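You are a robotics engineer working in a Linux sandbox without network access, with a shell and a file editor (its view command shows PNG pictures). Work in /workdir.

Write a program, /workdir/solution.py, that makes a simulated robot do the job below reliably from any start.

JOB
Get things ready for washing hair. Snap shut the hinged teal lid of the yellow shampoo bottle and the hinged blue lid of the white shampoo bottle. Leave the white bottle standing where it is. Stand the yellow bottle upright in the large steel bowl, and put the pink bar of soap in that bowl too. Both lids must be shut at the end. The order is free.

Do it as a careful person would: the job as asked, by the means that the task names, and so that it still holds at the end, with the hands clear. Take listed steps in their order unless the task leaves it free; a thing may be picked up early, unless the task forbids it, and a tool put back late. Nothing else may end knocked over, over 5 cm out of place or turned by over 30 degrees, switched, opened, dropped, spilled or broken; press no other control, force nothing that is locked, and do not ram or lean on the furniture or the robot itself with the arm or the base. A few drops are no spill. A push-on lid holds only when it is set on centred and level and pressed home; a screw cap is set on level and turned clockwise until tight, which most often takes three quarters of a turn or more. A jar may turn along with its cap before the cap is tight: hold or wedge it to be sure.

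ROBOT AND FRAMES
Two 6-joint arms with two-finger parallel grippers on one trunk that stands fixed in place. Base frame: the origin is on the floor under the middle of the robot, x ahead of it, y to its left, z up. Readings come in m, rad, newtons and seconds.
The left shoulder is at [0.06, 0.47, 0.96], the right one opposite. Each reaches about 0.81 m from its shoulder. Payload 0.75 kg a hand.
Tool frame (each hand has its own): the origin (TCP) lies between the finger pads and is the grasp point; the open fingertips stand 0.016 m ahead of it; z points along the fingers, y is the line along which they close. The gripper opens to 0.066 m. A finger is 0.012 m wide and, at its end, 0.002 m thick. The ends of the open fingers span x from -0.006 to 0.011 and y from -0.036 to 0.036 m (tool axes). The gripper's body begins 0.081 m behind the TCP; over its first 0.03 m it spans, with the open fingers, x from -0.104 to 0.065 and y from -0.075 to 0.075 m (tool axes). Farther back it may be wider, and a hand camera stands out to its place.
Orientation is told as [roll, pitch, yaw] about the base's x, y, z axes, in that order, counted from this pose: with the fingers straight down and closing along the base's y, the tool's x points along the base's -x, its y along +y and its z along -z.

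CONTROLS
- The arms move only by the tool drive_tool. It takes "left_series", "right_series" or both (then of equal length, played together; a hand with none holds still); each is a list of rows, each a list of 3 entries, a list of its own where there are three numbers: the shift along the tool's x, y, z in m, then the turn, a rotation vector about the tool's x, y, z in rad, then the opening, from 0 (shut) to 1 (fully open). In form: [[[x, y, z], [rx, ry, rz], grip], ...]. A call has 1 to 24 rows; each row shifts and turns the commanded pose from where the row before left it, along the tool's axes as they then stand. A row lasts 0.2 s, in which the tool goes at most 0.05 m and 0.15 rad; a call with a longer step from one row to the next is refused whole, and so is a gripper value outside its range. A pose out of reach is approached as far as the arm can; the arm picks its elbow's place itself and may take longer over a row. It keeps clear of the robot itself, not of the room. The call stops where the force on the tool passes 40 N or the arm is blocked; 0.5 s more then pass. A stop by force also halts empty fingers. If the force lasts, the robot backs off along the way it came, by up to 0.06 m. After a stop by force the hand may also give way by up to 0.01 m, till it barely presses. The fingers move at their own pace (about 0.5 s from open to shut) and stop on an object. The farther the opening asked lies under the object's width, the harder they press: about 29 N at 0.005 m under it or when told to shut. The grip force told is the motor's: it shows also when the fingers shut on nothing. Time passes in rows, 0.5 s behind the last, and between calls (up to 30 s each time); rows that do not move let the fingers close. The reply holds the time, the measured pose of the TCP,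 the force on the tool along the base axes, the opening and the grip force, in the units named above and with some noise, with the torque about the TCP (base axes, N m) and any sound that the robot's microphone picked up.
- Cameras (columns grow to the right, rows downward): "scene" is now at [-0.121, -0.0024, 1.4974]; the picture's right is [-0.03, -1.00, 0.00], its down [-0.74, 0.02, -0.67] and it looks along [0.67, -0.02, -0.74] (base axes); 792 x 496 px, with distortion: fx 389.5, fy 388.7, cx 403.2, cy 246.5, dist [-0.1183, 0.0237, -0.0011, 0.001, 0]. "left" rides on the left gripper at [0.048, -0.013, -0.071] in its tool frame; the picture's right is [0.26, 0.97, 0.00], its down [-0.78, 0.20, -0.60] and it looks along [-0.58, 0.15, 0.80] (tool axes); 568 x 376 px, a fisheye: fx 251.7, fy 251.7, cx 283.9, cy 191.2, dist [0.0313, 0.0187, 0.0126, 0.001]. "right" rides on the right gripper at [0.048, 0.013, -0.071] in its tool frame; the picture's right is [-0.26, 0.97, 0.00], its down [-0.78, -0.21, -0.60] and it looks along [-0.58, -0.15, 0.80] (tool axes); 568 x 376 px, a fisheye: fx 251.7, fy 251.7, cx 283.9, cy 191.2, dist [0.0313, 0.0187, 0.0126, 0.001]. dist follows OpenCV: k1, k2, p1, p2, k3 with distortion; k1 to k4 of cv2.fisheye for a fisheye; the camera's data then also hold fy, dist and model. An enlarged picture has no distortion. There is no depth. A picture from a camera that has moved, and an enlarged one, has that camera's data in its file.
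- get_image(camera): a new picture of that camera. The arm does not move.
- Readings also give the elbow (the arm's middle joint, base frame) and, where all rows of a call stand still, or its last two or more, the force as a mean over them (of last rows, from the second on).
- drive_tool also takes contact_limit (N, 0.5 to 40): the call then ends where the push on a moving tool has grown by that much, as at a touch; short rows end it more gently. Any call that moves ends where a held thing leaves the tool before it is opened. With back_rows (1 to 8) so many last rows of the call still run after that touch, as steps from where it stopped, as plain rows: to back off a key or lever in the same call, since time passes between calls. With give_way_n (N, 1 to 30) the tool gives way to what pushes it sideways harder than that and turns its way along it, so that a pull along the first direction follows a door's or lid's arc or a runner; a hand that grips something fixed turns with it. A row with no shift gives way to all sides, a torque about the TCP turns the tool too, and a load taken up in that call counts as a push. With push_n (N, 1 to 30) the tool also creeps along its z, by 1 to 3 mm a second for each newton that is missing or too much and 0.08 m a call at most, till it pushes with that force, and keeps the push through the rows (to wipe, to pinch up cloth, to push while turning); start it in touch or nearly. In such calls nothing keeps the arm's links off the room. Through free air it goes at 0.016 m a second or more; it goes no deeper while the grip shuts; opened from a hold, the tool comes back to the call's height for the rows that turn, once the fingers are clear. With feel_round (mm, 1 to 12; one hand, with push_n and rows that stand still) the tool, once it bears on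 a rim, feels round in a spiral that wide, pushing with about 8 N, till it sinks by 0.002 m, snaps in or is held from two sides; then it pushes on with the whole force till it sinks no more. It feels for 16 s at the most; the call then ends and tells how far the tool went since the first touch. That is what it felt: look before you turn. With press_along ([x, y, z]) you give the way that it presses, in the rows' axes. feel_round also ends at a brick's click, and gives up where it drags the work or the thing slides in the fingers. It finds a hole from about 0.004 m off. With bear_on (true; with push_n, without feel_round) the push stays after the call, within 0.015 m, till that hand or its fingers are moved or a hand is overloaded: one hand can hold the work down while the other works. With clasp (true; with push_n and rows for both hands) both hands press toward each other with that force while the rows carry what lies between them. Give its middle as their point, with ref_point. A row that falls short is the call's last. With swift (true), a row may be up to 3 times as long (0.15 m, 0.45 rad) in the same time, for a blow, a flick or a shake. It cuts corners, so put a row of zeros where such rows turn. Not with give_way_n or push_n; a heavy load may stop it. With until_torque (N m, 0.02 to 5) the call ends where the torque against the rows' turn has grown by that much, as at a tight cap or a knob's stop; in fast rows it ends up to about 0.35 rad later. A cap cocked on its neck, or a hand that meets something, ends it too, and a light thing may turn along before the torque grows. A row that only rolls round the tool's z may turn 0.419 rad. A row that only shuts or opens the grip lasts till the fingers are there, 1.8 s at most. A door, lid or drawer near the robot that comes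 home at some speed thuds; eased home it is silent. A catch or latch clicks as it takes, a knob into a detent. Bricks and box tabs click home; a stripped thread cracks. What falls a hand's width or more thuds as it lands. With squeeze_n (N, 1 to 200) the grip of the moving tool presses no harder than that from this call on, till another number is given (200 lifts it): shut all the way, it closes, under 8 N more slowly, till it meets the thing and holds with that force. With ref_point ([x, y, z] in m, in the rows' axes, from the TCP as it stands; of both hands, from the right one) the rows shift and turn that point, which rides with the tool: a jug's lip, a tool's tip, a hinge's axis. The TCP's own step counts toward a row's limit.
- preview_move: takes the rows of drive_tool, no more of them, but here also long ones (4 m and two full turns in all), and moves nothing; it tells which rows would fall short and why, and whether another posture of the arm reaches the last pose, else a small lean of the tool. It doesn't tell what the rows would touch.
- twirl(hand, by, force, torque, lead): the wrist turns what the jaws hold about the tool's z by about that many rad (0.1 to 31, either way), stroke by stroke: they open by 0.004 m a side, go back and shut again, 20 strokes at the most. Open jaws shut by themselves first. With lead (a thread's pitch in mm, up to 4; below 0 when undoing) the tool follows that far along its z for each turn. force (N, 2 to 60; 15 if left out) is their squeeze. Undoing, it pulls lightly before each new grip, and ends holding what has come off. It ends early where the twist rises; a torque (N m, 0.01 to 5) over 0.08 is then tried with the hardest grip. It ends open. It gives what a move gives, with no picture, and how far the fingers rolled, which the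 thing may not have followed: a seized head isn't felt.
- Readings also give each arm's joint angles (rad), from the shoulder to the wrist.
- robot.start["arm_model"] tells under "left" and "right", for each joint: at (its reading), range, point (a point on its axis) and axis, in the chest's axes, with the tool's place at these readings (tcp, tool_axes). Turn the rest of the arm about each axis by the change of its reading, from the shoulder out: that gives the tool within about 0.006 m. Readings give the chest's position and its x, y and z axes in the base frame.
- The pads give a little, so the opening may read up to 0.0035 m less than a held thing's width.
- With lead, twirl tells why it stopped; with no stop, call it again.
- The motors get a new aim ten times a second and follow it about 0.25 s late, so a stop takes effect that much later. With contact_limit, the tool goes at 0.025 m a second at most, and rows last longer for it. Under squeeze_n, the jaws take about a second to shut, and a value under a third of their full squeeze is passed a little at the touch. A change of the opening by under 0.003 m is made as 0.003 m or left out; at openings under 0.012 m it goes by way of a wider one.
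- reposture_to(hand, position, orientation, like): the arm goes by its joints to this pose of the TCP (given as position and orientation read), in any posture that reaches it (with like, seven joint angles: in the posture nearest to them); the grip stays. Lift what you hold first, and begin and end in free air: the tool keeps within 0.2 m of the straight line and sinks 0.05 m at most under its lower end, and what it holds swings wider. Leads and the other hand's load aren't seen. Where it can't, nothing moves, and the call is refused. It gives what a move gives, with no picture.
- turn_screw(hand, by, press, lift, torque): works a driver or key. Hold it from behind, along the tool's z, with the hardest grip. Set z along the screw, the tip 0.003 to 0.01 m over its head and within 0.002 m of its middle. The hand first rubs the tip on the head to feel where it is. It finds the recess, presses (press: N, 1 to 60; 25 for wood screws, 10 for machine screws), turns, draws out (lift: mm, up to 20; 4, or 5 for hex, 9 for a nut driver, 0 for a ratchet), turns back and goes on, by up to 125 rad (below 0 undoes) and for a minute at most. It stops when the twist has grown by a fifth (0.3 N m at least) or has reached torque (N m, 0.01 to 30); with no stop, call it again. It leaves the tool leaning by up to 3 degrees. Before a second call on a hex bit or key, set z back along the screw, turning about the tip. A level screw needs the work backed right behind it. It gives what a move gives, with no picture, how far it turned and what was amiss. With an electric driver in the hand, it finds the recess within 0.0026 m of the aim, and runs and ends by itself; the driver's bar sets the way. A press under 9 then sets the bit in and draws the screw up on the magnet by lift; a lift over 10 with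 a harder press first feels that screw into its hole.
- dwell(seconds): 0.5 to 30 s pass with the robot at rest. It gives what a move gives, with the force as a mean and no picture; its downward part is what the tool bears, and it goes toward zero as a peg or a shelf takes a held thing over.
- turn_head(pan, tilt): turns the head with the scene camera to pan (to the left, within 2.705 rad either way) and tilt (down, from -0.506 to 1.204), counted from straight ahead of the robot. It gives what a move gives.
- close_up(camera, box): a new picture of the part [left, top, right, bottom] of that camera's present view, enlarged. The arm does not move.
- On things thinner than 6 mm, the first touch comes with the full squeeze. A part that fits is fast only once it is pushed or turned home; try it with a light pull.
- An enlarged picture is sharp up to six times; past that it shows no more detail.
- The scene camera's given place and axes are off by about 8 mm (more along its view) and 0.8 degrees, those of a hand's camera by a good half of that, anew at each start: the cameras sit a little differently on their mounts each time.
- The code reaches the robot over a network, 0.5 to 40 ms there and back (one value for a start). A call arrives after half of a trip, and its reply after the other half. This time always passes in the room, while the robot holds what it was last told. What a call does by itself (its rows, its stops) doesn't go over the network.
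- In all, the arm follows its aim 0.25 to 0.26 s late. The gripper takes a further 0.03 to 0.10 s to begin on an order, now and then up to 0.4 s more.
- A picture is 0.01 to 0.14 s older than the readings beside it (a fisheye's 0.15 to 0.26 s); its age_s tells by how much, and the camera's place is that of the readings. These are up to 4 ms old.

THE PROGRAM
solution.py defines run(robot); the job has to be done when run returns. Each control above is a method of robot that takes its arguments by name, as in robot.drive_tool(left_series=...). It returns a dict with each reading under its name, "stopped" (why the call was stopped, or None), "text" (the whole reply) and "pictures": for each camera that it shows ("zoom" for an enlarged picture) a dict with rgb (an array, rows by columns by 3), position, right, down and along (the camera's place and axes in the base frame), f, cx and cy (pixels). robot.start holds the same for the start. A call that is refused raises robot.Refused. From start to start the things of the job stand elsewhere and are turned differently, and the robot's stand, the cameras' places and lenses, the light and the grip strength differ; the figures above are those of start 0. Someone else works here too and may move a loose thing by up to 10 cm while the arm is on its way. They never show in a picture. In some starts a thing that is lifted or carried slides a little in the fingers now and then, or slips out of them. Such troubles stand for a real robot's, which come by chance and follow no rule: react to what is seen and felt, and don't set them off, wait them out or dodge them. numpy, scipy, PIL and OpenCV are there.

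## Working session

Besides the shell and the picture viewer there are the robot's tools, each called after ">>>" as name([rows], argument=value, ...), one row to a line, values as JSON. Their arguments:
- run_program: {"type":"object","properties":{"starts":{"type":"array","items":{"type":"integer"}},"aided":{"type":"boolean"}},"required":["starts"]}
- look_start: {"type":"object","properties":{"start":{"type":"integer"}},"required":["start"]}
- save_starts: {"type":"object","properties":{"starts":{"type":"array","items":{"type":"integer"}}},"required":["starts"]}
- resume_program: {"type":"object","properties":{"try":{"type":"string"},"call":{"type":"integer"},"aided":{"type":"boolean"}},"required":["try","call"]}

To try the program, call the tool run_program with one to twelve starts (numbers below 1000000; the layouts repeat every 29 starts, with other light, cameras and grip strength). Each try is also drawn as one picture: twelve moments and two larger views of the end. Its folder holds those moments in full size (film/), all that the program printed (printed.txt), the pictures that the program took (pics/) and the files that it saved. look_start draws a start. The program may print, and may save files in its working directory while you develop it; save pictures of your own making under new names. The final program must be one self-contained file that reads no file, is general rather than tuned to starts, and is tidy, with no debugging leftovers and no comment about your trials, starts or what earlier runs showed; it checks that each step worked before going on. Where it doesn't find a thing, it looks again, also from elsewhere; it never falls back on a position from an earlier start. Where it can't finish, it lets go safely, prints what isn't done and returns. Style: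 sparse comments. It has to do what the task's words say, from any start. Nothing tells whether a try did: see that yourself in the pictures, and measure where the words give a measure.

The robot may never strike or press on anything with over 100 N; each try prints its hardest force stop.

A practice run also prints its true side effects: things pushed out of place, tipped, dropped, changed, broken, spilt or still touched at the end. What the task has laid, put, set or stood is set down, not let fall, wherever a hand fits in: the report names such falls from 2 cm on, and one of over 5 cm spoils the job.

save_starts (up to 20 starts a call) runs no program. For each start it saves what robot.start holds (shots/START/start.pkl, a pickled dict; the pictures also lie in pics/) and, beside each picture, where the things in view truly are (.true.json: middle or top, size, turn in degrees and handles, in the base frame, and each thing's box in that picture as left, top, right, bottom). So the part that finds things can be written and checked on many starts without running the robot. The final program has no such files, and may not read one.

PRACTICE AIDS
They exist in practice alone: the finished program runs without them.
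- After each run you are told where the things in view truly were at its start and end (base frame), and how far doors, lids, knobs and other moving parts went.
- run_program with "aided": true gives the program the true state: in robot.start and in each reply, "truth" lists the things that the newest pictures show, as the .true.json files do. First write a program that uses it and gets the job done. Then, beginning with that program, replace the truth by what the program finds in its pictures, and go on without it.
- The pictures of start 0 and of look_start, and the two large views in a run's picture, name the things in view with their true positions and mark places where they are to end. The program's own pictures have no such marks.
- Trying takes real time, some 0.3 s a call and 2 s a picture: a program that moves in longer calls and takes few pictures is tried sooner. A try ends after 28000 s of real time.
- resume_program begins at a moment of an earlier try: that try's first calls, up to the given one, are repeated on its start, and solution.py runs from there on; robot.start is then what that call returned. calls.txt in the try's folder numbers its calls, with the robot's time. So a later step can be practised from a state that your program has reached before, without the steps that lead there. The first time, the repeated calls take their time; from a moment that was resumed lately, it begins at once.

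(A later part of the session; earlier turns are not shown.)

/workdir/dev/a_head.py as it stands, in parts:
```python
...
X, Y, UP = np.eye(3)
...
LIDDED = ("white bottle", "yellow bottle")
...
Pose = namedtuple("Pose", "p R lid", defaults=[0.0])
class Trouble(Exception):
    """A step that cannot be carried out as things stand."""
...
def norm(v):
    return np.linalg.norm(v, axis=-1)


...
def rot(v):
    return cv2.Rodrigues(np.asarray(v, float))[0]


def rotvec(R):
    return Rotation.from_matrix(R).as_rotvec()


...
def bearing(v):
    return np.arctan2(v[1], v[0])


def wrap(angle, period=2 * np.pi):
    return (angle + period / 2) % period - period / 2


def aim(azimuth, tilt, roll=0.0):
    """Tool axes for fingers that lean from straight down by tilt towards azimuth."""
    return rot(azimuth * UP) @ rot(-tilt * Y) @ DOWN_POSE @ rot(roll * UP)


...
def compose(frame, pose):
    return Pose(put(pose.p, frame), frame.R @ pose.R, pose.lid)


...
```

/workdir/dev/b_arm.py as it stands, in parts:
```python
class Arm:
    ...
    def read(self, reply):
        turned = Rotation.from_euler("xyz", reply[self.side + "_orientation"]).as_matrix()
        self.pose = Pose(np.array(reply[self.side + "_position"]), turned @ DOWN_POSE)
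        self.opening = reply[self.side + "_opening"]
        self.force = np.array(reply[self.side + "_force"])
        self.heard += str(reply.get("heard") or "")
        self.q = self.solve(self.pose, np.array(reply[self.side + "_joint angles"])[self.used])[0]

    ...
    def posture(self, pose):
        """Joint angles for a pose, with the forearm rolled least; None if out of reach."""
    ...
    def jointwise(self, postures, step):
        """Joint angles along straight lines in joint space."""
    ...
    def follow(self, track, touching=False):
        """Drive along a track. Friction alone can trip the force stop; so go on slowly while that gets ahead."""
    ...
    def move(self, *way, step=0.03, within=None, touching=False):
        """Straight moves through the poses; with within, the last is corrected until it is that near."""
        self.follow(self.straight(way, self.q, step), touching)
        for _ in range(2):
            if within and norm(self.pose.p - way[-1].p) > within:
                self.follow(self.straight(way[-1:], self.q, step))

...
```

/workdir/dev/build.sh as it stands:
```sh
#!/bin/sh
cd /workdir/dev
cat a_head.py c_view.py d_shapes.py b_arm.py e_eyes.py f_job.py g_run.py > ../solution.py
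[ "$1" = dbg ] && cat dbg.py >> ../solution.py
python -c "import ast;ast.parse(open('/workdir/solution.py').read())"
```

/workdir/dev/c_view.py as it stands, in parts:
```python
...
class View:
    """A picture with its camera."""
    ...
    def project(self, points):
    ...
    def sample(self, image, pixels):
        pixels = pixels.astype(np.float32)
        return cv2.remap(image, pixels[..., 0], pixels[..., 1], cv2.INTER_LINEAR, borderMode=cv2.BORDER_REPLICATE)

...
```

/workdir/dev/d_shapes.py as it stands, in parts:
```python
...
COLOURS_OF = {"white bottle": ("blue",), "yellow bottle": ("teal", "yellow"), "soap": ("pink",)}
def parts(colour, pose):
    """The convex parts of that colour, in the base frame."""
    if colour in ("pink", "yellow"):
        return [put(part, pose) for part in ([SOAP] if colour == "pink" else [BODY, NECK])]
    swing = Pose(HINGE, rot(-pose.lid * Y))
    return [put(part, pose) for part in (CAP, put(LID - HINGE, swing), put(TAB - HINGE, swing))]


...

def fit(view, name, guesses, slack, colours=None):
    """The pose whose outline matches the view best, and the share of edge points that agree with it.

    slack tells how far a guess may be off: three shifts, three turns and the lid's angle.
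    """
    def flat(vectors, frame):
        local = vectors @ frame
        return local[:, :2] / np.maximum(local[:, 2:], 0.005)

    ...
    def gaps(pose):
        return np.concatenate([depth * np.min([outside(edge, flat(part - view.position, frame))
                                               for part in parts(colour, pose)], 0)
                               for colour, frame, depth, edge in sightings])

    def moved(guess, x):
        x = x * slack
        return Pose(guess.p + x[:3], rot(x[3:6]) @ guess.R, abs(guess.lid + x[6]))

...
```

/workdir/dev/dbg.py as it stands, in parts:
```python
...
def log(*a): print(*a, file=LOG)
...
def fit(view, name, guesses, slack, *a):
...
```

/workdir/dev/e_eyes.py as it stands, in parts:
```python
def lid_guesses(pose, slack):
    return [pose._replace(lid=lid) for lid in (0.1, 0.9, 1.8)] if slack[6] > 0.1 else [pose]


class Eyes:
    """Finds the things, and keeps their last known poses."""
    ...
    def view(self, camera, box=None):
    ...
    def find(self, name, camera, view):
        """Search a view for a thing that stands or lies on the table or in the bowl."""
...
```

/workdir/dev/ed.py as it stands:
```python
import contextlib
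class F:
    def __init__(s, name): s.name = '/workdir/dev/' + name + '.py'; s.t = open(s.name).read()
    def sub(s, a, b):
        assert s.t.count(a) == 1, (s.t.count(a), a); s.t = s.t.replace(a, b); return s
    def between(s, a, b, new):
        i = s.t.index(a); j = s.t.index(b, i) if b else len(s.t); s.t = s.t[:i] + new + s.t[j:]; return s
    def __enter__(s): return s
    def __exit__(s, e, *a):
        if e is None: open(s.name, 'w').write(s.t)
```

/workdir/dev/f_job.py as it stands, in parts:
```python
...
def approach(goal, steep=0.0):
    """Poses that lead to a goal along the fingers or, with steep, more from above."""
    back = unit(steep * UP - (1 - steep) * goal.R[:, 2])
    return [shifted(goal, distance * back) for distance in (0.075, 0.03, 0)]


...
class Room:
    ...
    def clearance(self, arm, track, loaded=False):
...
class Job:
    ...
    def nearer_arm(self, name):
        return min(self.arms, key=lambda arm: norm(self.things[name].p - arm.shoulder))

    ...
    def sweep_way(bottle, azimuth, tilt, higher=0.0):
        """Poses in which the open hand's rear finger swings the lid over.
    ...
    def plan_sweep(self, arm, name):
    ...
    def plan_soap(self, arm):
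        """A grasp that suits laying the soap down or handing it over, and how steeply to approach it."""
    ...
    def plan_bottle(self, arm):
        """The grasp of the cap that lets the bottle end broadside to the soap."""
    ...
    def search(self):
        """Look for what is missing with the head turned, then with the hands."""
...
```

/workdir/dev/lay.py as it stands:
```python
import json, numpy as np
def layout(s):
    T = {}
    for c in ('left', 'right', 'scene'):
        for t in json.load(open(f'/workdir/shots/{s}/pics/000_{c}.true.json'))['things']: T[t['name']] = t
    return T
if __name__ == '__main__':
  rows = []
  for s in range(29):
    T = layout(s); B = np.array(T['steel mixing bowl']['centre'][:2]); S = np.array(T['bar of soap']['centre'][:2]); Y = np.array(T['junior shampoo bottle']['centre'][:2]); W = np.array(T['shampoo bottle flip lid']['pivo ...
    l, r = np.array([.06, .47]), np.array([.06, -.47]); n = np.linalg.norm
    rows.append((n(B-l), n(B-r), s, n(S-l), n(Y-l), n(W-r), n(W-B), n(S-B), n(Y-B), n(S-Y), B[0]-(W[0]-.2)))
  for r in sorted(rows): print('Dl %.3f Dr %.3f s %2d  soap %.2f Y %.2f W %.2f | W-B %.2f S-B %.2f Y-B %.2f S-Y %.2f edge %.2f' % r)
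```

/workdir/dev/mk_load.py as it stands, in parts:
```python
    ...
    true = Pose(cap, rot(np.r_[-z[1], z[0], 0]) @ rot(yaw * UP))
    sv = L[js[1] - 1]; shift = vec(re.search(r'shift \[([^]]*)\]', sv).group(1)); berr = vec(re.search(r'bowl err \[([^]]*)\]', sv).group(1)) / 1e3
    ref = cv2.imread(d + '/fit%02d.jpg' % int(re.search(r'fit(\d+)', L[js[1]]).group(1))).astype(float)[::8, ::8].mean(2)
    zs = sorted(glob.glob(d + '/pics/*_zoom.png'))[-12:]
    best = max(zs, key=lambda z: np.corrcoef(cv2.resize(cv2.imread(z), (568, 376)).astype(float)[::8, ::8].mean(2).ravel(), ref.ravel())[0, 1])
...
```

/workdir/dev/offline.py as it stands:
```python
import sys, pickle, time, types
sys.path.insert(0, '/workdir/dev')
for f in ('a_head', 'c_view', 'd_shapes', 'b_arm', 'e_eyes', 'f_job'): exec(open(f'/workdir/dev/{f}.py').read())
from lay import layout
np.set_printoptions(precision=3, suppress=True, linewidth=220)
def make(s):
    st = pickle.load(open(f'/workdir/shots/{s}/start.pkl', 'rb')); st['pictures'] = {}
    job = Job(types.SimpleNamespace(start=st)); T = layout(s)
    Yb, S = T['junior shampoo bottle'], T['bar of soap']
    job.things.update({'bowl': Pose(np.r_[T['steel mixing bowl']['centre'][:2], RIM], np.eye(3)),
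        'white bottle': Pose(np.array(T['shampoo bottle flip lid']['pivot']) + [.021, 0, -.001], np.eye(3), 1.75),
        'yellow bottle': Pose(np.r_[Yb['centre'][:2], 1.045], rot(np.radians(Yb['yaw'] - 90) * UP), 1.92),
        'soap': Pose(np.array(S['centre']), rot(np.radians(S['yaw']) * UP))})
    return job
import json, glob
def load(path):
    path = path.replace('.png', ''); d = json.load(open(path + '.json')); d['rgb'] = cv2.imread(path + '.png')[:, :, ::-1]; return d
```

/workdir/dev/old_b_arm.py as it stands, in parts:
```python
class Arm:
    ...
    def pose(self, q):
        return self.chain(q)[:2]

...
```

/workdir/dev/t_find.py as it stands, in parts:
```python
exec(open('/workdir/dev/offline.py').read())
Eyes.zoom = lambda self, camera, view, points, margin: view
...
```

>>> run_program(starts=[24,108,112,105,113,114,115,116,117,118], aided=true)

```text
start 24: the program ran to its end; ended at 168 s after 133 calls; force stops 0; side effects: none; picture: runs/025_start24/film.png
truly, at the start (base frame, m): shampoo bottle flip lid middle [0.502, -0.24, 1.066], turned to 100.0 degrees (shut 0.0, open 150.0); junior shampoo bottle flip lid middle [0.425, 0.347, 1.064], turned to 110.0 degrees (shut 0.0, open 150.0); junior shampoo bottle middle [0.422, 0.316, 0.947], turned -6.0 degrees; steel mixing bowl middle [0.504, -0.022, 0.912], turned 87.0 degrees; bar of soap middle [0.447, 0.203, 0.865], turned -84.0 degrees; shampoo bottle middle [0.53, -0.24, 0.947], turned 90.0 degrees
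truly, at the end (base frame, m): shampoo bottle flip lid middle [0.53, -0.24, 1.05], turned to -0.0 degrees (shut 0.0, open 150.0); junior shampoo bottle flip lid middle [0.521, -0.008, 1.054], turned to -0.0 degrees (shut 0.0, open 150.0); junior shampoo bottle middle [0.522, -0.008, 0.951], turned -51.0 degrees; steel mixing bowl middle [0.504, -0.022, 0.912], turned 87.0 degrees; bar of soap middle [0.482, -0.039, 0.869], turned -52.0 degrees
truly, parts that move: shampoo bottle flip lid turns from 0 (shut) to 150 (open) degrees: 100 at the start, -0 to 100 on the way, -0 at the end; junior shampoo bottle flip lid turns from 0 (shut) to 150 (open) degrees: 110 at the start, -0 to 110 on the way, -0 at the end; right table drawer slides from 0 (shut) to 320 (open) mm: 0 at the start, 0 to 0 on the way, 0 at the end; left bulb wall of the blue bottle slides from 0 (shut) to 4 (open) mm: -0 at the start, -0 to -0 on the way, -0 at the end; left table drawer slides from 0 (shut) to 320 (open) mm: 0 at the start, 0 to 0 on the way, 0 at the end; left bulb wall of the serum bottle slides from 0 (shut) to 4 (open) mm: -0 at the start, -0 to -0 on the way, -0 at the end; right bulb wall of the blue bottle slides from 0 (shut) to 4 (open) mm: -0 at the start, -0 to -0 on the way, -0 at the end
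Trouble: the left arm has no clear way
Done.

start 108: the program ran to its end; ended at 190 s after 157 calls; force stops 0; side effects: none; picture: runs/025_start108/film.png
truly, at the start (base frame, m): shampoo bottle flip lid middle [0.552, -0.29, 1.066], turned to 100.0 degrees (shut 0.0, open 150.0); junior shampoo bottle flip lid middle [0.601, 0.249, 1.064], turned to 110.0 degrees (shut 0.0, open 150.0); junior shampoo bottle middle [0.613, 0.22, 0.947], turned 23.0 degrees; steel mixing bowl middle [0.57, -0.05, 0.912], turned -90.0 degrees; bar of soap middle [0.449, 0.125, 0.865], turned 3.0 degrees; shampoo bottle middle [0.58, -0.29, 0.947], turned 90.0 degrees
truly, at the end (base frame, m): shampoo bottle flip lid middle [0.58, -0.29, 1.05], turned to -0.0 degrees (shut 0.0, open 150.0); junior shampoo bottle flip lid middle [0.557, -0.027, 1.054], turned to -0.0 degrees (shut 0.0, open 150.0); junior shampoo bottle middle [0.557, -0.027, 0.951], turned 31.0 degrees; steel mixing bowl middle [0.571, -0.049, 0.912], turned -90.0 degrees; bar of soap middle [0.591, -0.067, 0.869], turned -137.0 degrees
truly, parts that move: shampoo bottle flip lid turns from 0 (shut) to 150 (open) degrees: 100 at the start, -0 to 100 on the way, -0 at the end; junior shampoo bottle flip lid turns from 0 (shut) to 150 (open) degrees: 110 at the start, -0 to 110 on the way, -0 at the end; right table drawer slides from 0 (shut) to 320 (open) mm: 0 at the start, 0 to 0 on the way, 0 at the end; left bulb wall of the blue bottle slides from 0 (shut) to 4 (open) mm: -0 at the start, -0 to -0 on the way, -0 at the end; right bulb wall of the blue bottle slides from 0 (shut) to 4 (open) mm: -0 at the start, -0 to -0 on the way, -0 at the end; left table drawer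 slides from 0 (shut) to 320 (open) mm: 0 at the start, 0 to 0 on the way, 0 at the end; left bulb wall of the serum bottle slides from 0 (shut) to 4 (open) mm: -0 at the start, -0 to -0 on the way, -0 at the end
Done.

start 112: the program ran to its end; ended at 200 s after 161 calls; force stops 0; side effects: none; picture: runs/025_start112/film.png
truly, at the start (base frame, m): shampoo bottle flip lid middle [0.552, -0.29, 1.066], turned to 100.0 degrees (shut 0.0, open 150.0); junior shampoo bottle flip lid middle [0.661, 0.319, 1.064], turned to 110.0 degrees (shut 0.0, open 150.0); junior shampoo bottle middle [0.646, 0.291, 0.947], turned -29.0 degrees; steel mixing bowl middle [0.54, -0.048, 0.912], turned 168.0 degrees; bar of soap middle [0.503, 0.225, 0.865], turned 91.0 degrees; shampoo bottle middle [0.58, -0.29, 0.947], turned 90.0 degrees
truly, at the end (base frame, m): shampoo bottle flip lid middle [0.58, -0.29, 1.05], turned to -0.0 degrees (shut 0.0, open 150.0); junior shampoo bottle flip lid middle [0.522, -0.033, 1.054], turned to -0.0 degrees (shut 0.0, open 150.0); junior shampoo bottle middle [0.522, -0.034, 0.951], turned -114.0 degrees; steel mixing bowl middle [0.54, -0.048, 0.912], turned 168.0 degrees; bar of soap middle [0.569, -0.057, 0.869], turned 74.0 degrees
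truly, parts that move: shampoo bottle flip lid turns from 0 (shut) to 150 (open) degrees: 100 at the start, -0 to 100 on the way, -0 at the end; junior shampoo bottle flip lid turns from 0 (shut) to 150 (open) degrees: 110 at the start, -0 to 110 on the way, -0 at the end; right table drawer slides from 0 (shut) to 320 (open) mm: 0 at the start, 0 to 0 on the way, 0 at the end; left bulb wall of the blue bottle slides from 0 (shut) to 4 (open) mm: -0 at the start, -0 to -0 on the way, -0 at the end; right bulb wall of the blue bottle slides from 0 (shut) to 4 (open) mm: -0 at the start, -0 to -0 on the way, -0 at the end; left bulb wall of the serum bottle slides from 0 (shut) to 4 (open) mm: -0 at the start, -0 to -0 on the way, -0 at the end; left table drawer slides from 0 (shut) to 320 (open) mm: 0 at the start, 0 to 0 on the way, 0 at the end
Done.

start 105: the program ran to its end; ended at 199 s after 163 calls; force stops 0; side effects: none; picture: runs/025_start105/film.png
truly, at the start (base frame, m): shampoo bottle flip lid middle [0.602, -0.24, 1.066], turned to 100.0 degrees (shut 0.0, open 150.0); junior shampoo bottle flip lid middle [0.631, 0.308, 1.064], turned to 110.0 degrees (shut 0.0, open 150.0); junior shampoo bottle middle [0.634, 0.277, 0.947], turned 5.0 degrees; steel mixing bowl middle [0.602, -0.018, 0.912], turned 3.0 degrees; bar of soap middle [0.487, 0.325, 0.865], turned -114.0 degrees
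truly, at the end (base frame, m): shampoo bottle flip lid middle [0.63, -0.24, 1.05], turned to -0.0 degrees (shut 0.0, open 150.0); junior shampoo bottle flip lid middle [0.587, 0.0, 1.054], turned to -0.0 degrees (shut 0.0, open 150.0); junior shampoo bottle middle [0.587, 0.0, 0.951], turned 31.0 degrees; steel mixing bowl middle [0.604, -0.017, 0.912], turned 3.0 degrees; bar of soap middle [0.624, -0.037, 0.869], turned 45.0 degrees
truly, parts that move: shampoo bottle flip lid turns from 0 (shut) to 150 (open) degrees: 100 at the start, -0 to 100 on the way, -0 at the end; junior shampoo bottle flip lid turns from 0 (shut) to 150 (open) degrees: 110 at the start, -0 to 110 on the way, -0 at the end; right table drawer slides from 0 (shut) to 320 (open) mm: 0 at the start, 0 to 0 on the way, 0 at the end; left bulb wall of the blue bottle slides from 0 (shut) to 4 (open) mm: -0 at the start, -0 to -0 on the way, -0 at the end; right bulb wall of the blue bottle slides from 0 (shut) to 4 (open) mm: -0 at the start, -0 to -0 on the way, -0 at the end; left table drawer slides from 0 (shut) to 320 (open) mm: 0 at the start, 0 to 0 on the way, 0 at the end; left bulb wall of the serum bottle slides from 0 (shut) to 4 (open) mm: -0 at the start, -0 to -0 on the way, -0 at the end
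Trouble: the left arm did not get there: stopped in row 4 (left hand): the held thing left the tool; the commanded pose is now the measured one
Done.

start 113: the program ran to its end; ended at 174 s after 155 calls; force stops 0; side effects: none; picture: runs/025_start113/film.png
truly, at the start (base frame, m): shampoo bottle flip lid middle [0.502, -0.24, 1.066], turned to 100.0 degrees (shut 0.0, open 150.0); junior shampoo bottle flip lid middle [0.462, 0.314, 1.064], turned to 110.0 degrees (shut 0.0, open 150.0); junior shampoo bottle middle [0.489, 0.331, 0.947], turned 122.0 degrees; steel mixing bowl middle [0.476, 0.009, 0.912], turned -179.0 degrees; bar of soap middle [0.466, 0.228, 0.865], turned 155.0 degrees; shampoo bottle middle [0.53, -0.24, 0.947], turned 90.0 degrees
truly, at the end (base frame, m): shampoo bottle flip lid middle [0.53, -0.24, 1.05], turned to -0.0 degrees (shut 0.0, open 150.0); junior shampoo bottle flip lid middle [0.482, 0.002, 1.069], turned to 101.4 degrees (shut 0.0, open 150.0); junior shampoo bottle middle [0.501, 0.024, 0.951], turned 139.0 degrees; steel mixing bowl middle [0.476, 0.01, 0.912], turned -179.0 degrees; bar of soap middle [0.449, 0.003, 0.869], turned 114.0 degrees
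truly, parts that move: shampoo bottle flip lid turns from 0 (shut) to 150 (open) degrees: 100 at the start, -0 to 100 on the way, -0 at the end; junior shampoo bottle flip lid turns from 0 (shut) to 150 (open) degrees: 110 at the start, 101.4 to 129.4 on the way, 101.4 at the end; right table drawer slides from 0 (shut) to 320 (open) mm: 0 at the start, 0 to 0 on the way, 0 at the end; left bulb wall of the blue bottle slides from 0 (shut) to 4 (open) mm: -0 at the start, -0 to -0 on the way, -0 at the end; left table drawer slides from 0 (shut) to 320 (open) mm: 0 at the start, 0 to 0 on the way, 0 at the end; right bulb wall of the blue bottle slides from 0 (shut) to 4 (open) mm: -0 at the start, -0 to -0 on the way, -0 at the end; left bulb wall of the serum bottle slides from 0 (shut) to 4 (open) mm: -0 at the start, -0 to -0 on the way, -0 at the end
Trouble: the yellow bottle's lid has not swung over
Trouble: the yellow bottle's lid has not swung over
Trouble: the yellow bottle's lid has not swung over
Trouble: the yellow bottle's lid has not swung over
Trouble: the yellow bottle's lid has not swung over
Trouble: the soap is not where it was
Not done: snap the yellow bottle's lid shut

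start 114: the program ran to its end; ended at 160 s after 124 calls; force stops 0; side effects: none; picture: runs/025_start114/film.png
truly, at the start (base frame, m): shampoo bottle flip lid middle [0.552, -0.29, 1.066], turned to 100.0 degrees (shut 0.0, open 150.0); junior shampoo bottle flip lid middle [0.598, 0.255, 1.064], turned to 110.0 degrees (shut 0.0, open 150.0); junior shampoo bottle middle [0.622, 0.276, 0.947], turned 132.0 degrees; steel mixing bowl middle [0.515, -0.057, 0.912], turned 88.0 degrees; bar of soap middle [0.489, 0.254, 0.865], turned -139.0 degrees; shampoo bottle middle [0.58, -0.29, 0.947], turned 90.0 degrees
truly, at the end (base frame, m): shampoo bottle flip lid middle [0.581, -0.29, 1.05], turned to -0.0 degrees (shut 0.0, open 150.0); junior shampoo bottle flip lid middle [0.537, -0.04, 1.054], turned to -0.0 degrees (shut 0.0, open 150.0); junior shampoo bottle middle [0.537, -0.04, 0.951], turned 136.0 degrees; steel mixing bowl middle [0.515, -0.057, 0.912], turned 88.0 degrees; bar of soap middle [0.504, -0.08, 0.869], turned 144.0 degrees
truly, parts that move: shampoo bottle flip lid turns from 0 (shut) to 150 (open) degrees: 100 at the start, -0 to 100 on the way, -0 at the end; junior shampoo bottle flip lid turns from 0 (shut) to 150 (open) degrees: 110 at the start, -0 to 110 on the way, -0 at the end; right table drawer slides from 0 (shut) to 320 (open) mm: 0 at the start, 0 to 0 on the way, 0 at the end; left bulb wall of the blue bottle slides from 0 (shut) to 4 (open) mm: -0 at the start, -0 to -0 on the way, -0 at the end; right bulb wall of the blue bottle slides from 0 (shut) to 4 (open) mm: -0 at the start, -0 to -0 on the way, -0 at the end; left table drawer slides from 0 (shut) to 320 (open) mm: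 0 at the start, 0 to 0 on the way, 0 at the end; left bulb wall of the serum bottle slides from 0 (shut) to 4 (open) mm: -0 at the start, -0 to -0 on the way, -0 at the end
Done.

start 115: the program ran to its end; ended at 193 s after 151 calls; force stops 0; side effects: none; picture: runs/025_start115/film.png
truly, at the start (base frame, m): shampoo bottle flip lid middle [0.552, -0.29, 1.066], turned to 100.0 degrees (shut 0.0, open 150.0); junior shampoo bottle flip lid middle [0.581, 0.299, 1.064], turned to 110.0 degrees (shut 0.0, open 150.0); junior shampoo bottle middle [0.611, 0.288, 0.947], turned 70.0 degrees; steel mixing bowl middle [0.555, -0.069, 0.912], turned 177.0 degrees; bar of soap middle [0.565, 0.174, 0.865], turned -141.0 degrees; shampoo bottle middle [0.58, -0.29, 0.947], turned 90.0 degrees
truly, at the end (base frame, m): shampoo bottle flip lid middle [0.58, -0.29, 1.05], turned to -0.0 degrees (shut 0.0, open 150.0); junior shampoo bottle flip lid middle [0.54, -0.046, 1.054], turned to -0.0 degrees (shut 0.0, open 150.0); junior shampoo bottle middle [0.54, -0.046, 0.951], turned 21.0 degrees; steel mixing bowl middle [0.555, -0.069, 0.912], turned 177.0 degrees; bar of soap middle [0.575, -0.088, 0.869], turned -140.0 degrees
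truly, parts that move: shampoo bottle flip lid turns from 0 (shut) to 150 (open) degrees: 100 at the start, -0 to 100 on the way, -0 at the end; junior shampoo bottle flip lid turns from 0 (shut) to 150 (open) degrees: 110 at the start, -0 to 110 on the way, -0 at the end; right table drawer slides from 0 (shut) to 320 (open) mm: 0 at the start, 0 to 0 on the way, 0 at the end; right bulb wall of the blue bottle slides from 0 (shut) to 4 (open) mm: -0 at the start, -0 to -0 on the way, -0 at the end; left bulb wall of the blue bottle slides from 0 (shut) to 4 (open) mm: -0 at the start, -0 to -0 on the way, -0 at the end; left table drawer slides from 0 (shut) to 320 (open) mm: 0 at the start, 0 to 0 on the way, 0 at the end; left bulb wall of the serum bottle slides from 0 (shut) to 4 (open) mm: -0 at the start, -0 to -0 on the way, -0 at the end; right bulb wall of the serum bottle slides from 0 (shut) to 4 (open) mm: -0 at the start, -0 to -0 on the way, -0 at the end
Done.

start 116: the program ran to its end; ended at 180 s after 147 calls; force stops 0; side effects: none; picture: runs/025_start116/film.png
truly, at the start (base frame, m): shampoo bottle flip lid middle [0.552, -0.24, 1.066], turned to 100.0 degrees (shut 0.0, open 150.0); junior shampoo bottle flip lid middle [0.493, 0.345, 1.064], turned to 110.0 degrees (shut 0.0, open 150.0); junior shampoo bottle middle [0.516, 0.323, 0.947], turned 46.0 degrees; steel mixing bowl middle [0.521, -0.005, 0.912], turned 83.0 degrees; bar of soap middle [0.481, 0.228, 0.865], turned -165.0 degrees; shampoo bottle middle [0.58, -0.24, 0.947], turned 90.0 degrees
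truly, at the end (base frame, m): shampoo bottle flip lid middle [0.581, -0.24, 1.05], turned to -0.0 degrees (shut 0.0, open 150.0); junior shampoo bottle flip lid middle [0.513, -0.034, 1.054], turned to 0.0 degrees (shut 0.0, open 150.0); junior shampoo bottle middle [0.513, -0.033, 0.951], turned -20.0 degrees; steel mixing bowl middle [0.52, -0.004, 0.912], turned 83.0 degrees; bar of soap middle [0.523, 0.019, 0.869], turned 164.0 degrees
truly, parts that move: shampoo bottle flip lid turns from 0 (shut) to 150 (open) degrees: 100 at the start, -0 to 100 on the way, -0 at the end; junior shampoo bottle flip lid turns from 0 (shut) to 150 (open) degrees: 110 at the start, -0 to 110 on the way, 0 at the end; right table drawer slides from 0 (shut) to 320 (open) mm: 0 at the start, 0 to 0 on the way, 0 at the end; left bulb wall of the blue bottle slides from 0 (shut) to 4 (open) mm: -0 at the start, -0 to -0 on the way, -0 at the end; right bulb wall of the blue bottle slides from 0 (shut) to 4 (open) mm: -0 at the start, -0 to -0 on the way, -0 at the end; left table drawer slides from 0 (shut) to 320 (open) mm: 0 at the start, 0 to 0 on the way, 0 at the end; left bulb wall of the serum bottle slides from 0 (shut) to 4 (open) mm: -0 at the start, -0 to -0 on the way, -0 at the end
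Trouble: the soap is not where it was
Done.

start 117: the program ran to its end; ended at 175 s after 138 calls; force stops 0; side effects: none; picture: runs/025_start117/film.png
truly, at the start (base frame, m): shampoo bottle flip lid middle [0.552, -0.29, 1.066], turned to 100.0 degrees (shut 0.0, open 150.0); junior shampoo bottle flip lid middle [0.519, 0.195, 1.064], turned to 110.0 degrees (shut 0.0, open 150.0); junior shampoo bottle middle [0.55, 0.191, 0.947], turned 82.0 degrees; steel mixing bowl middle [0.517, -0.073, 0.912], turned -100.0 degrees; bar of soap middle [0.463, 0.258, 0.865], turned -57.0 degrees; shampoo bottle middle [0.58, -0.29, 0.947], turned 90.0 degrees
truly, at the end (base frame, m): shampoo bottle flip lid middle [0.58, -0.29, 1.05], turned to -0.0 degrees (shut 0.0, open 150.0); junior shampoo bottle flip lid middle [0.504, -0.054, 1.054], turned to -0.0 degrees (shut 0.0, open 150.0); junior shampoo bottle middle [0.504, -0.054, 0.951], turned 45.0 degrees; steel mixing bowl middle [0.517, -0.073, 0.912], turned -101.0 degrees; bar of soap middle [0.539, -0.092, 0.869], turned -131.0 degrees
truly, parts that move: shampoo bottle flip lid turns from 0 (shut) to 150 (open) degrees: 100 at the start, -0 to 100 on the way, -0 at the end; junior shampoo bottle flip lid turns from 0 (shut) to 150 (open) degrees: 110 at the start, -0 to 110 on the way, -0 at the end; right table drawer slides from 0 (shut) to 320 (open) mm: 0 at the start, 0 to 0 on the way, 0 at the end; left bulb wall of the blue bottle slides from 0 (shut) to 4 (open) mm: -0 at the start, -0 to -0 on the way, -0 at the end; right bulb wall of the blue bottle slides from 0 (shut) to 4 (open) mm: -0 at the start, -0 to -0 on the way, -0 at the end; left table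 drawer slides from 0 (shut) to 320 (open) mm: 0 at the start, 0 to 0 on the way, 0 at the end
Done.

start 118: the program ran to its end; ended at 220 s after 171 calls; force stops 0; side effects: none; picture: runs/025_start118/film.png
truly, at the start (base frame, m): shampoo bottle flip lid middle [0.452, -0.29, 1.066], turned to 100.0 degrees (shut 0.0, open 150.0); junior shampoo bottle flip lid middle [0.558, 0.253, 1.064], turned to 110.0 degrees (shut 0.0, open 150.0); junior shampoo bottle middle [0.527, 0.245, 0.947], turned -76.0 degrees; steel mixing bowl middle [0.422, -0.066, 0.912], turned 176.0 degrees; bar of soap middle [0.358, 0.247, 0.865], turned -94.0 degrees
truly, at the end (base frame, m): shampoo bottle flip lid middle [0.48, -0.29, 1.05], turned to -0.0 degrees (shut 0.0, open 150.0); junior shampoo bottle flip lid middle [0.405, -0.081, 1.054], turned to -0.0 degrees (shut 0.0, open 150.0); junior shampoo bottle middle [0.405, -0.081, 0.951], turned -59.0 degrees; steel mixing bowl middle [0.422, -0.066, 0.912], turned 176.0 degrees; bar of soap middle [0.448, -0.054, 0.869], turned -65.0 degrees; shampoo bottle middle [0.48, -0.29, 0.947], turned 90.0 degrees
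truly, parts that move: shampoo bottle flip lid turns from 0 (shut) to 150 (open) degrees: 100 at the start, -0 to 100 on the way, -0 at the end; junior shampoo bottle flip lid turns from 0 (shut) to 150 (open) degrees: 110 at the start, 0 to 110 on the way, -0 at the end; right table drawer slides from 0 (shut) to 320 (open) mm: 0 at the start, 0 to 0 on the way, 0 at the end; right bulb wall of the blue bottle slides from 0 (shut) to 4 (open) mm: -0 at the start, -0 to -0 on the way, -0 at the end; left bulb wall of the blue bottle slides from 0 (shut) to 4 (open) mm: -0 at the start, -0 to -0 on the way, -0 at the end; left table drawer slides from 0 (shut) to 320 (open) mm: 0 at the start, 0 to 0 on the way, 0 at the end; left bulb wall of the serum bottle slides from 0 (shut) to 4 (open) mm: -0 at the start, -0 to -0 on the way, -0 at the end; right bulb wall of the serum bottle slides from 0 (shut) to 4 (open) mm: -0 at the start, -0 to -0 on the way, -0 at the end
Trouble: the yellow bottle slid down in the fingers
Trouble: the left arm did not get there: stopped in row 4 (left hand): the held thing left the tool; the commanded pose is now the measured one
Done.
```

```bash
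cd /workdir; grep -E "yellow" runs/025_start113/log.txt | grep -E "fit|TROUBLE|shut" | sed 's/  */ /g' | cut -c1-170 | head -14; echo; for s in 105 118; do grep -B7 -A9 "left the tool" runs/025_start$s/log.txt | grep -v -E "^< |white|^> " | sed 's/err \[[^]]*\] [0-9.]*d F/F/; s/dq.*op/op/; s/  */ /g; s/\[ /[/g' | cut -c1-170 | head -12; echo; done
```

```text
 fit2 yellow bottle q=0.88 p [0.491 0.332 1.044] yaw -150 up [ 0.5 -0. ] lid 0 moved [10.7 6.2 -2.4] | err [ 1.1 0.7 -1.4] -1.9d lid 110.0 0.4s
 fit13 yellow bottle q=0.87 p [0.493 0.333 1.044] yaw -149 up [0.8 0.1] lid 1 moved [2.1 1.1 0.1] | err [ 3.2 1.8 -1.3] -1.3d lid 110.0 0.1s
> shut yellow bottle 0
 fit15 yellow bottle q=0.65 p [0.49 0.329 1.047] yaw -145 up [-2.6 0.4] lid 51 moved [ 4.2 -2.4 3. ] | err [ 0.5 -1.9 1.7] 2.9d lid 110.0 0.1s
< press TROUBLE the yellow bottle's lid has not swung over
< shut TROUBLE the yellow bottle's lid has not swung over
 fit17 yellow bottle q=0.87 p [0.482 0.329 1.045] yaw -150 up [ 0.2 -0.2] lid 0 moved [-8.2 0.3 -1.7] | err [-7.7 -1.7 0.1] -2.2d lid 110.0 0.1s
> shut yellow bottle 1
 fit19 yellow bottle q=0.70 p [0.49 0.329 1.047] yaw -145 up [-3.2 0.4] lid 52 moved [ 8.3 -0. 1.7] | err [ 0.6 -1.7 1.8] 3.0d lid 110.0 0.1s
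 fit20 yellow bottle q=0.68 p [0.49 0.33 1.047] yaw -145 up [-3. 0.6] lid 51 moved [-0.5 0.5 0.4] | err [ 0.1 -1.2 2.2] 3.5d lid 110.0 0.2s
< press TROUBLE the yellow bottle's lid has not swung over
< shut TROUBLE the yellow bottle's lid has not swung over
 fit22 yellow bottle q=0.87 p [0.482 0.329 1.045] yaw -150 up [ 0.2 -0.2] lid 0 moved [-7.9 -0.5 -2.3] | err [-7.8 -1.7 -0.1] -2.0d lid 110.0 0.1s
> shut yellow bottle 2

 #119 l t=148.4 to [0.629 0.308 1.067] F [-22. -1. -5.] q [1.18 1.1 1.15 -1.49] op 0.0659 
 fit40 yellow bottle q=0.97 p [0.638 0.284 1.054] yaw -84 up [-5. 3.6] lid 3 moved [-1.2 -1. -2.4] | err [4.2 7.7 9.2] 0.9d lid -0.0 0.1s
 #121 l t=149.9 to [0.639 0.283 1.051] F [-22. 3. -4.] q [1.17 1.11 1.06 -1.47] op 0.0659 
 #122 grip 0.0 0.0381 33.1 y[0.635, 0.277, 0.947] y5 t0
 #123 l t=152.7 to [0.64 0.281 1.072] F [-2. -0. -12.] q [1.13 1.08 1.08 -1.41] op 0.0381 y[0.633, 0.279, 0.957] y5 t1
 fit41 yellow bottle q=0.79 p [0.636 0.287 1.064] yaw -93 up [-3.4 1.5] lid 3 moved [-1.3 2.5 -0.9] | err [0.9 9.9 8.9] -8.1d lid -0.0 0.0s
 !! call 125 stopped in row 4 (left hand): the held thing left the tool; the commanded pose is now the measured one None [8.1, -1.0, 3.6] [0.7, 1.3, 0.9]
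 #126 grip 1.0 0.0659 0.1 y[0.629, 0.276, 0.947] y6 t0
 #127 l t=160.1 to [0.25 0.52 1.2 ] F [10. 0. 10.] q [1.51 0.02 2.06 -0.27] op 0.0659 y[0.63, 0.276, 0.947] y6 t0
 fit43 yellow bottle q=0.99 p [0.634 0.275 1.046] yaw -83 up [-0.7 0.2] lid 2 moved [9.6 3.9 0.1] | err [3.5 0.4 1.1] 1.6d lid -0.0 0.3s
 fit44 soap q=1.00 p [0.62 -0.008 0.867] yaw 34 up [0.3 -6.9] lid 0 moved [-0.3 -0.1 0.1] | err [7. 1.6 -2.3] 1.5d lid 0 0.0s
 survey: missing [] score 0.73 shift [0.012 0.01 -0.005] bowl err [4. 3.] 

 #128 l t=163.8 to [0.498 0.253 1.046] F [2. -0. 6.] q [1.76 1.06 0.96 -1.56] op 0.066 
 fit47 yellow bottle q=0.91 p [0.507 0.228 1.035] yaw -166 up [0.5 -0.3] lid 4 moved [1.3 -3.3 2.9] | err [-7.6 -8.2 -9.9] -2.8d lid -0.0 0.2s
 #130 l t=165.6 to [0.508 0.226 1.032] F [-15. 4. -2.] q [1.71 1.07 0.92 -1.55] op 0.066 
 #131 grip 0.0 0.0418 21.5 y[0.516, 0.236, 0.947] y-74 t1
 #132 l t=168.4 to [0.51 0.226 1.052] F [0. -1. -12.] q [1.65 1.01 0.96 -1.49] op 0.0416 y[0.514, 0.236, 0.962] y-75 t1
 fit48 yellow bottle q=0.83 p [0.51 0.228 1.051] yaw -168 up [1.4 -0.3] lid 4 moved [3.1 -0.4 1.8] | err [-6.1 -7. -8.2] -3.4d lid -0.0 0.1s
 !! call 134 stopped in row 4 (left hand): the held thing left the tool; the commanded pose is now the measured one None [-4.7, 0.5, -1.4] [1.0, 0.5, 0.5]
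 #135 grip 1.0 0.0659 0.0 y[0.503, 0.223, 0.948] y-74 t3
 #136 l t=176.0 to [0.25 0.52 1.2 ] F [2. -1. -8.] q [1.51 0.02 2.06 -0.26] op 0.0659 y[0.505, 0.225, 0.948] y-74 t1
 fit50 yellow bottle q=0.99 p [0.511 0.224 1.046] yaw 16 up [0.4 -1.3] lid 3 moved [0.6 -2.9 0.4] | err [8.3 -1.7 1.4] -0.1d lid -0.0 0.4s
 fit51 soap q=0.66 p [0.439 -0.069 0.867] yaw 127 up [17.5 5.3] lid 0 moved [0.7 0.3 -0.1] | err [9. 1. -2.4] 3.2d lid 0 0.0s
 fit52 soap q=0.66 p [0.439 -0.069 0.867] yaw 127 up [17.5 5.3] lid 0 moved [6.6 -2.4 -0.3] | err [8.9 1. -2.3] 3.1d lid 0 0.1s
```

```bash
cd /workdir/dev; cat > /tmp/e.py <<'E'
from ed import F
with F('d_shapes') as f:
    f.between('    tries = [(guess, np.zeros(7))', '    pose = moved(*tries[0])', '''    def refined(guess, x, width):
        result = least_squares(residuals, x, args=(guess, width), max_nfev=10, ftol=1e-3)
        # A lid must lie where the picture shows its colour.
        middle = parts(COLOURS_OF[name][0], moved(guess, result.x))[0 if name == "soap" else 1]
        middle = 0.6 * middle + 0.4 * middle.mean(0)
        return result.cost - 15 * view.sample(mask, view.project(middle)[None]).mean(), guess, result.x

    mask = view.mask(COLOURS_OF[name][0])
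    tries = [(0, guess, np.zeros(7)) for guess in guesses]
    for width, keep in ((0.008, 5), (0.0025, 3), (0.0008, 1)):
        tries = sorted((refined(guess, x, width) for _, guess, x in tries), key=lambda tried: tried[0])[:keep]
''')
    f.sub('moved(*tries[0])', 'moved(*tries[0][1:])')
with F('e_eyes') as f:
    f.sub('''    return [pose._replace(lid=lid) for lid in (0.1, 0.9, 1.8)] if slack[6] > 0.1 else [pose]
''', '''    if slack[6] < 0.1:
        return [pose]
    return [pose._replace(lid=lid) for lid in (0.1, 0.9, 1.8)] + [Pose(pose.p, pose.R @ rot(np.pi * UP), 1.8)]
''')
E
PYTHONPATH=. python /tmp/e.py && ./build.sh dbg; cat > t_find2.py <<'E'
exec(open('/workdir/dev/offline.py').read())
import re
from multiprocessing import Pool
Eyes.zoom = lambda self, camera, view, points, margin: view
def one(d):
    s = int(d.split('start')[1]); job = make(s % 29); true = dict(job.things); out = []
    shift = np.array(re.search(r'shift \[([^]]*)\]', open(d + '/log.txt').read())[1].split(), float)
    for z in sorted(glob.glob(d + '/pics/*_zoom.png'))[1:3]:
        v = View(load(z), shift)
        for n in LIDDED:
            u = v.project(true[n].p[None])[0]
            if abs(u[0] / v.size[0] - .5) < .2 and 0 < u[1] < v.size[1] * .7:
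                job.things.clear(); p = job.eyes.find(n, 'scene', v)
                e = None if p is None else np.degrees([wrap(bearing(p.R[:, 0]) - bearing(true[n].R[:, 0])), p.lid - true[n].lid]).round()
                out.append((d[-12:], n, e))
    return out
R = sum(Pool(4).map(one, sorted(glob.glob('/workdir/runs/02[0125]_*'))), [])
print(len(R), [r for r in R if r[2] is None or np.abs(r[2]).max() > 8])
job = make(24)
L = open('/workdir/runs/022_start24/log.txt').read()
pic = [p for p in sorted(glob.glob('/workdir/runs/022_start24/pics/*_left.png'))][-6:]
for p in pic:
    sl = np.array((0.015, 0.015, 0.015, 0.08, 0.08, 0.15, 0.4)); e = Pose(np.array([.42, .318, 1.05]), rot(np.radians(-95) * UP))
    r, q = fit(View(load(p)), 'yellow bottle', lid_guesses(e, sl), sl); print(p[-12:], r and (r.p, round(r.lid, 2)), round(q, 2))
E
time python t_find2.py
```

```text
76 []
113_left.png (array([0.429, 0.332, 1.047]), np.float64(1.82)) 0.92
114_left.png (array([0.429, 0.332, 1.047]), np.float64(1.81)) 0.94
116_left.png (array([0.439, 0.332, 1.046]), np.float64(0.06)) 0.95
117_left.png (array([0.439, 0.333, 1.046]), np.float64(0.06)) 0.92
122_left.png (array([0.449, 0.332, 1.052]), np.float64(0.61)) 0.69
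126_left.png None 0.0
real	0m14.541s
user	0m27.257s
sys	0m0.370s
```

```bash
cd /workdir/dev; cat > /tmp/t.py <<'E'
exec(open('/workdir/dev/offline.py').read())
src = open('/workdir/dev/d_shapes.py').read(); src = src[src.index('def fit('):].replace("[:keep]\n", "[:keep]; print([(round(t[0],1), round(t[1].lid,1), round(moved(*t[1:]).lid,2), round(float(np.mean(np.abs(gaps(moved(*t[1:])))<.0016)),2)) for t in tries])\n").replace('(0.0008, 1)', '(0.0008, 3)'); exec(src)
for p in ('113', '122'):
    v = View(load(f'/workdir/runs/022_start24/pics/{p}_left.png'))
    sl = np.array((0.015, 0.015, 0.015, 0.08, 0.08, 0.15, 0.4)); e = Pose(np.array([.42, .318, 1.05]), rot(np.radians(-95) * UP))
    r, q = fit(v, 'yellow bottle', lid_guesses(e, sl), sl); print(r.p, r.R[:, 2], bearing(r.R[:, 0]))
    if p == '113':
        im = (np.clip(v.rgb, 0, 1) ** .6 * 255).astype(np.uint8)[:, :, ::-1].copy(); m = v.mask('teal')
        im2 = im.copy(); im2[m > 0] = (0, 0, 255); cv2.imwrite('/tmp/m.png', cv2.resize(np.hstack([im[:200, 220:420], im2[:200, 220:420]]), None, fx=2.5, fy=2.5))
E
python /tmp/t.py | sed 's/np.float64//g'
```

```text
[((-1.0), 0.1, (0.34), 0.76), ((2.8), 1.8, (1.79), 0.75), ((2.8), 0.9, (0.92), 0.74), ((2.9), 1.8, (1.79), 0.79)]
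[((5.5), 0.1, (0.36), 0.8), ((8.5), 1.8, (1.8), 0.92), ((8.6), 1.8, (1.75), 0.92)]
[((26.4), 1.8, (1.82), 0.92), ((26.7), 1.8, (1.64), 0.93), ((26.8), 0.1, (0.36), 0.77)]
[0.429 0.332 1.047] [-0.174 -0.058  0.983] -1.5795043321745676
[((-5.8), 0.9, (0.57), 0.38), ((-5.1), 0.1, (0.43), 0.37), ((5.0), 1.8, (1.63), 0.6), ((5.4), 1.8, (1.25), 0.31)]
[((10.2), 0.9, (0.64), 0.67), ((10.8), 0.1, (0.6), 0.69), ((14.5), 1.8, (0.76), 0.62)]
[((43.9), 0.9, (0.61), 0.69), ((44.5), 0.1, (0.61), 0.68), ((48.1), 1.8, (0.63), 0.69)]
[0.449 0.332 1.052] [-0.082  0.059  0.995] -1.939773489219029
```

View /tmp/m.png

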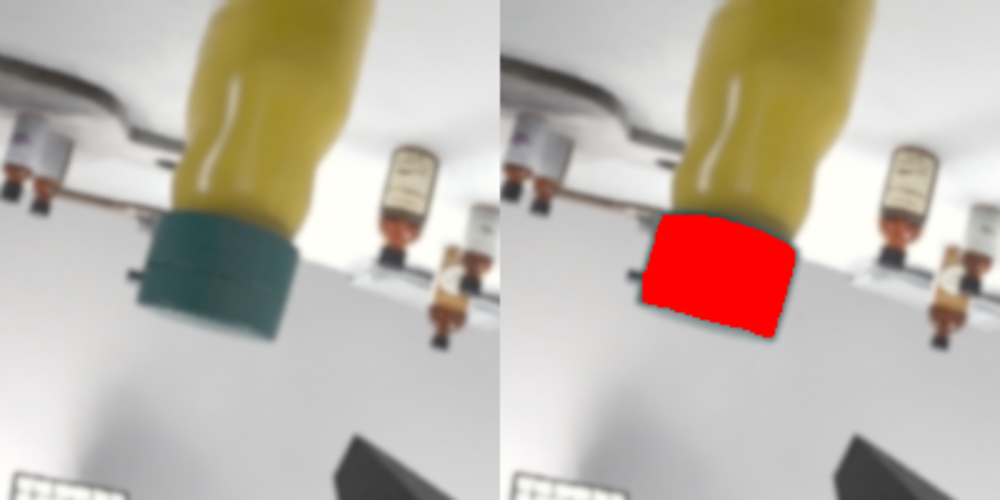

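```bash
cd /workdir/dev; cat > /tmp/e.py <<'E'
from ed import F
with F('d_shapes') as f:
    f.sub('result.cost - 15 *', 'result.cost - 25 *')
with F('e_eyes') as f:
    f.sub('''        self.touched = {}
''', '''        self.touched, self.snapped = {}, set()
''')
    f.sub('''    def rim_places''', '''    def lid_open(self, name):
        return name in LIDDED and (name not in self.snapped or name in self.things and self.things[name].lid > 0.3)

    def rim_places''')
    f.sub('0.4 if name in LIDDED else 0.01', '0.4 if self.lid_open(name) else 0.01')
with F('f_job') as f:
    f.sub('self.snapped, self.missing, self.failures = set(), [], Counter()', 'self.missing, self.failures = [], Counter()')
    f.sub('if name not in self.snapped or self.things[name].lid > 0.3]', 'if self.eyes.lid_open(name)]')
    f.t = f.t.replace('self.snapped', 'self.eyes.snapped')
E
PYTHONPATH=. python /tmp/e.py && ./build.sh dbg; python t_find2.py | head -1; grep -B8 -A6 "no clear way" ../runs/025_start24/log.txt | grep -v "fit" | sed 's/err \[[^]]*\] [0-9.]*d F/F/; s/dq.*op/op/; s/  */ /g; s/\[ /[/g' | cut -c1-150 | head -16; grep -h '??' ../runs/025*/log.txt | cut -c1-300; grep -E "^(7[5-9]|8[01]) " ../runs/025_start24/tau.txt | cut -d' ' -f1-9
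```

```text
76 []
 #64 l t=80.7 to [0.25 0.52 1.2 ] F [1. -1. -10.] q [1.51 0.01 2.06 -0.28] op 0.066 
 survey: missing [] score 0.64 shift [-0. 0.014 0.033] bowl err [1. 3.] 
> take_soap 0
> plan_soap
< plan_soap 1.4s (Pose(p=([-0.003, 0. , 0.006]), R=([[0.991, -0. , -0.131], [-0. , -1. , 0. ], [-0.131, 0. , -0.991]]), lid=0.0), 0)
< take_soap TROUBLE the left arm has no clear way
> take_stock
 survey: missing [] score 0.64 shift [-0. 0.014 0.032] bowl err [-0. 3.] 
> take_soap 1
76 1 0 0.5803 0.3599 1.4509 0.0976 1.2434 -0.8338
79 1 0 0.5491 0.3912 1.5718 0.115 1.1171 -0.9815
80 1 0 0.5569 0.397 1.5389 0.1182 1.1341 -0.9734
```

```bash
cd /workdir/dev; cat > /tmp/e.py <<'E'
from ed import F
with F('f_job') as f:
    f.between('    def travel(self', 'class Job:', '''    def route(self, arm, q):
        """A track by the joints to q, raised or led round as far as the things require."""
        wanted = min(0.05, self.clearance(arm, [arm.q, q], arm.holds) - 0.004)
        routes = []
        for lift, corner in product((0, 0.12, 0.25, 0.4, 0.6), range(3)):
            first, last = [end - np.clip(end[1] + 0.5, 0, lift) * np.eye(6)[1] for end in (arm.q, q)]
            via = [[], [np.r_[last[0], first[1:]]], [np.r_[first[0], last[1:]]]][corner]
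            track = arm.jointwise([first, *via, last, q], 0.028 if arm.holds else 0.04)
            gaps = [self.clearance(arm, [posture], arm.holds) for posture in track]
            # Far from its ends, a track has to keep a wider berth.
            tight = sum(gap < 0.035 for gap in gaps)
            routes.append((100 * max(0, wanted - min(gaps)) + 0.1 * tight + 0.03 * len(track), min(gaps), track))
            if min(gaps) >= wanted and not tight:
                break
        _, gap, track = min(routes, key=lambda route: route[0])
        if gap < min(wanted, 0.01):
            raise Trouble(f"the {arm.side} arm has no clear way")
        return track

    def travel(self, arm, goal):
        q = arm.posture(goal)
        if q is None:
            raise Trouble(f"the {arm.side} arm cannot reach there")
        arm.follow(self.route(arm, q))
        if norm(arm.pose.p - goal.p) > 0.01 or norm(rotvec(arm.pose.R @ goal.R.T)) > 0.06:
            arm.move(goal)


''')
with F('b_arm') as f:
    f.sub('''            count = int(np.max(np.abs(q - last) / [step / 0.7, step / 0.7, step / 0.5, 0.14, 0.11, 0.14])) + 1
            track += list(np.linspace(last, q, count + 1)[1:])
            last = q
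        return track
''', '''            count = np.max(np.abs(q - last) / [step / 0.7, step / 0.7, step / 0.5, 0.14, 0.11, 0.14])
            track += list(np.linspace(last, q, int(np.ceil(count)) + 1)[1:])
            last = q
        return track or [last]
''')
E
PYTHONPATH=. python /tmp/e.py && ./build.sh dbg; cat > t_route.py <<'E'
exec(open('/workdir/dev/offline.py').read())
from multiprocessing import Pool
def one(s):
    job = make(s); out = []
    def test(tag, arm, goal):
        room = job.room(); q = arm.posture(goal); t0 = time.time(); end = room.clearance(arm, [q], arm.holds)
        try: tr = room.route(arm, q)
        except Trouble: out.append(tag + ' NONE'); return
        g = [room.clearance(arm, [x], arm.holds) for x in tr]
        if min(g) < .03: out.append('%s end%.0f min%.0f n%d/%d %.1fs' % (tag, end * 1e3, min(g) * 1e3, sum(x < .03 for x in g), len(g), time.time() - t0))
        arm.q = q
    def home(arm): arm.q = arm.posture(Pose(np.array([0.25, 0.52 * arm.sign, 1.2]), aim(0, 0)))
    for n in LIDDED:
        arm = job.nearer_arm(n); home(arm); plan = job.plan_sweep(arm, n)
        test('sw' + n[0], arm, approach(job.sweep_way(job.things[n], *plan)[0])[0]); job.things[n] = job.things[n]._replace(lid=0)
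    arm = job.left; home(arm); g, steep = job.plan_soap(arm); test('soap', arm, approach(compose(job.things['soap'], g), steep)[0])
    job.things['soap'] = Pose(job.things['bowl'].p - .106 * UP, rot(-.9 * UP)); home(arm)
    g = job.plan_bottle(arm); test('bot', arm, approach(compose(job.things['yellow bottle'], g))[0])
    return s, out
for s, out in Pool(4).map(one, range(29)):
    if out: print(s, ' | '.join(out))
E
time python t_route.py
```

```text
14 soap end26 min26 n1/22 0.2s
15 soap end27 min27 n1/15 0.2s
20 soap end29 min29 n1/27 0.3s
24 soap end12 min8 n4/24 0.2s
real	1m39.321s
user	3m10.660s
sys	0m0.107s
```

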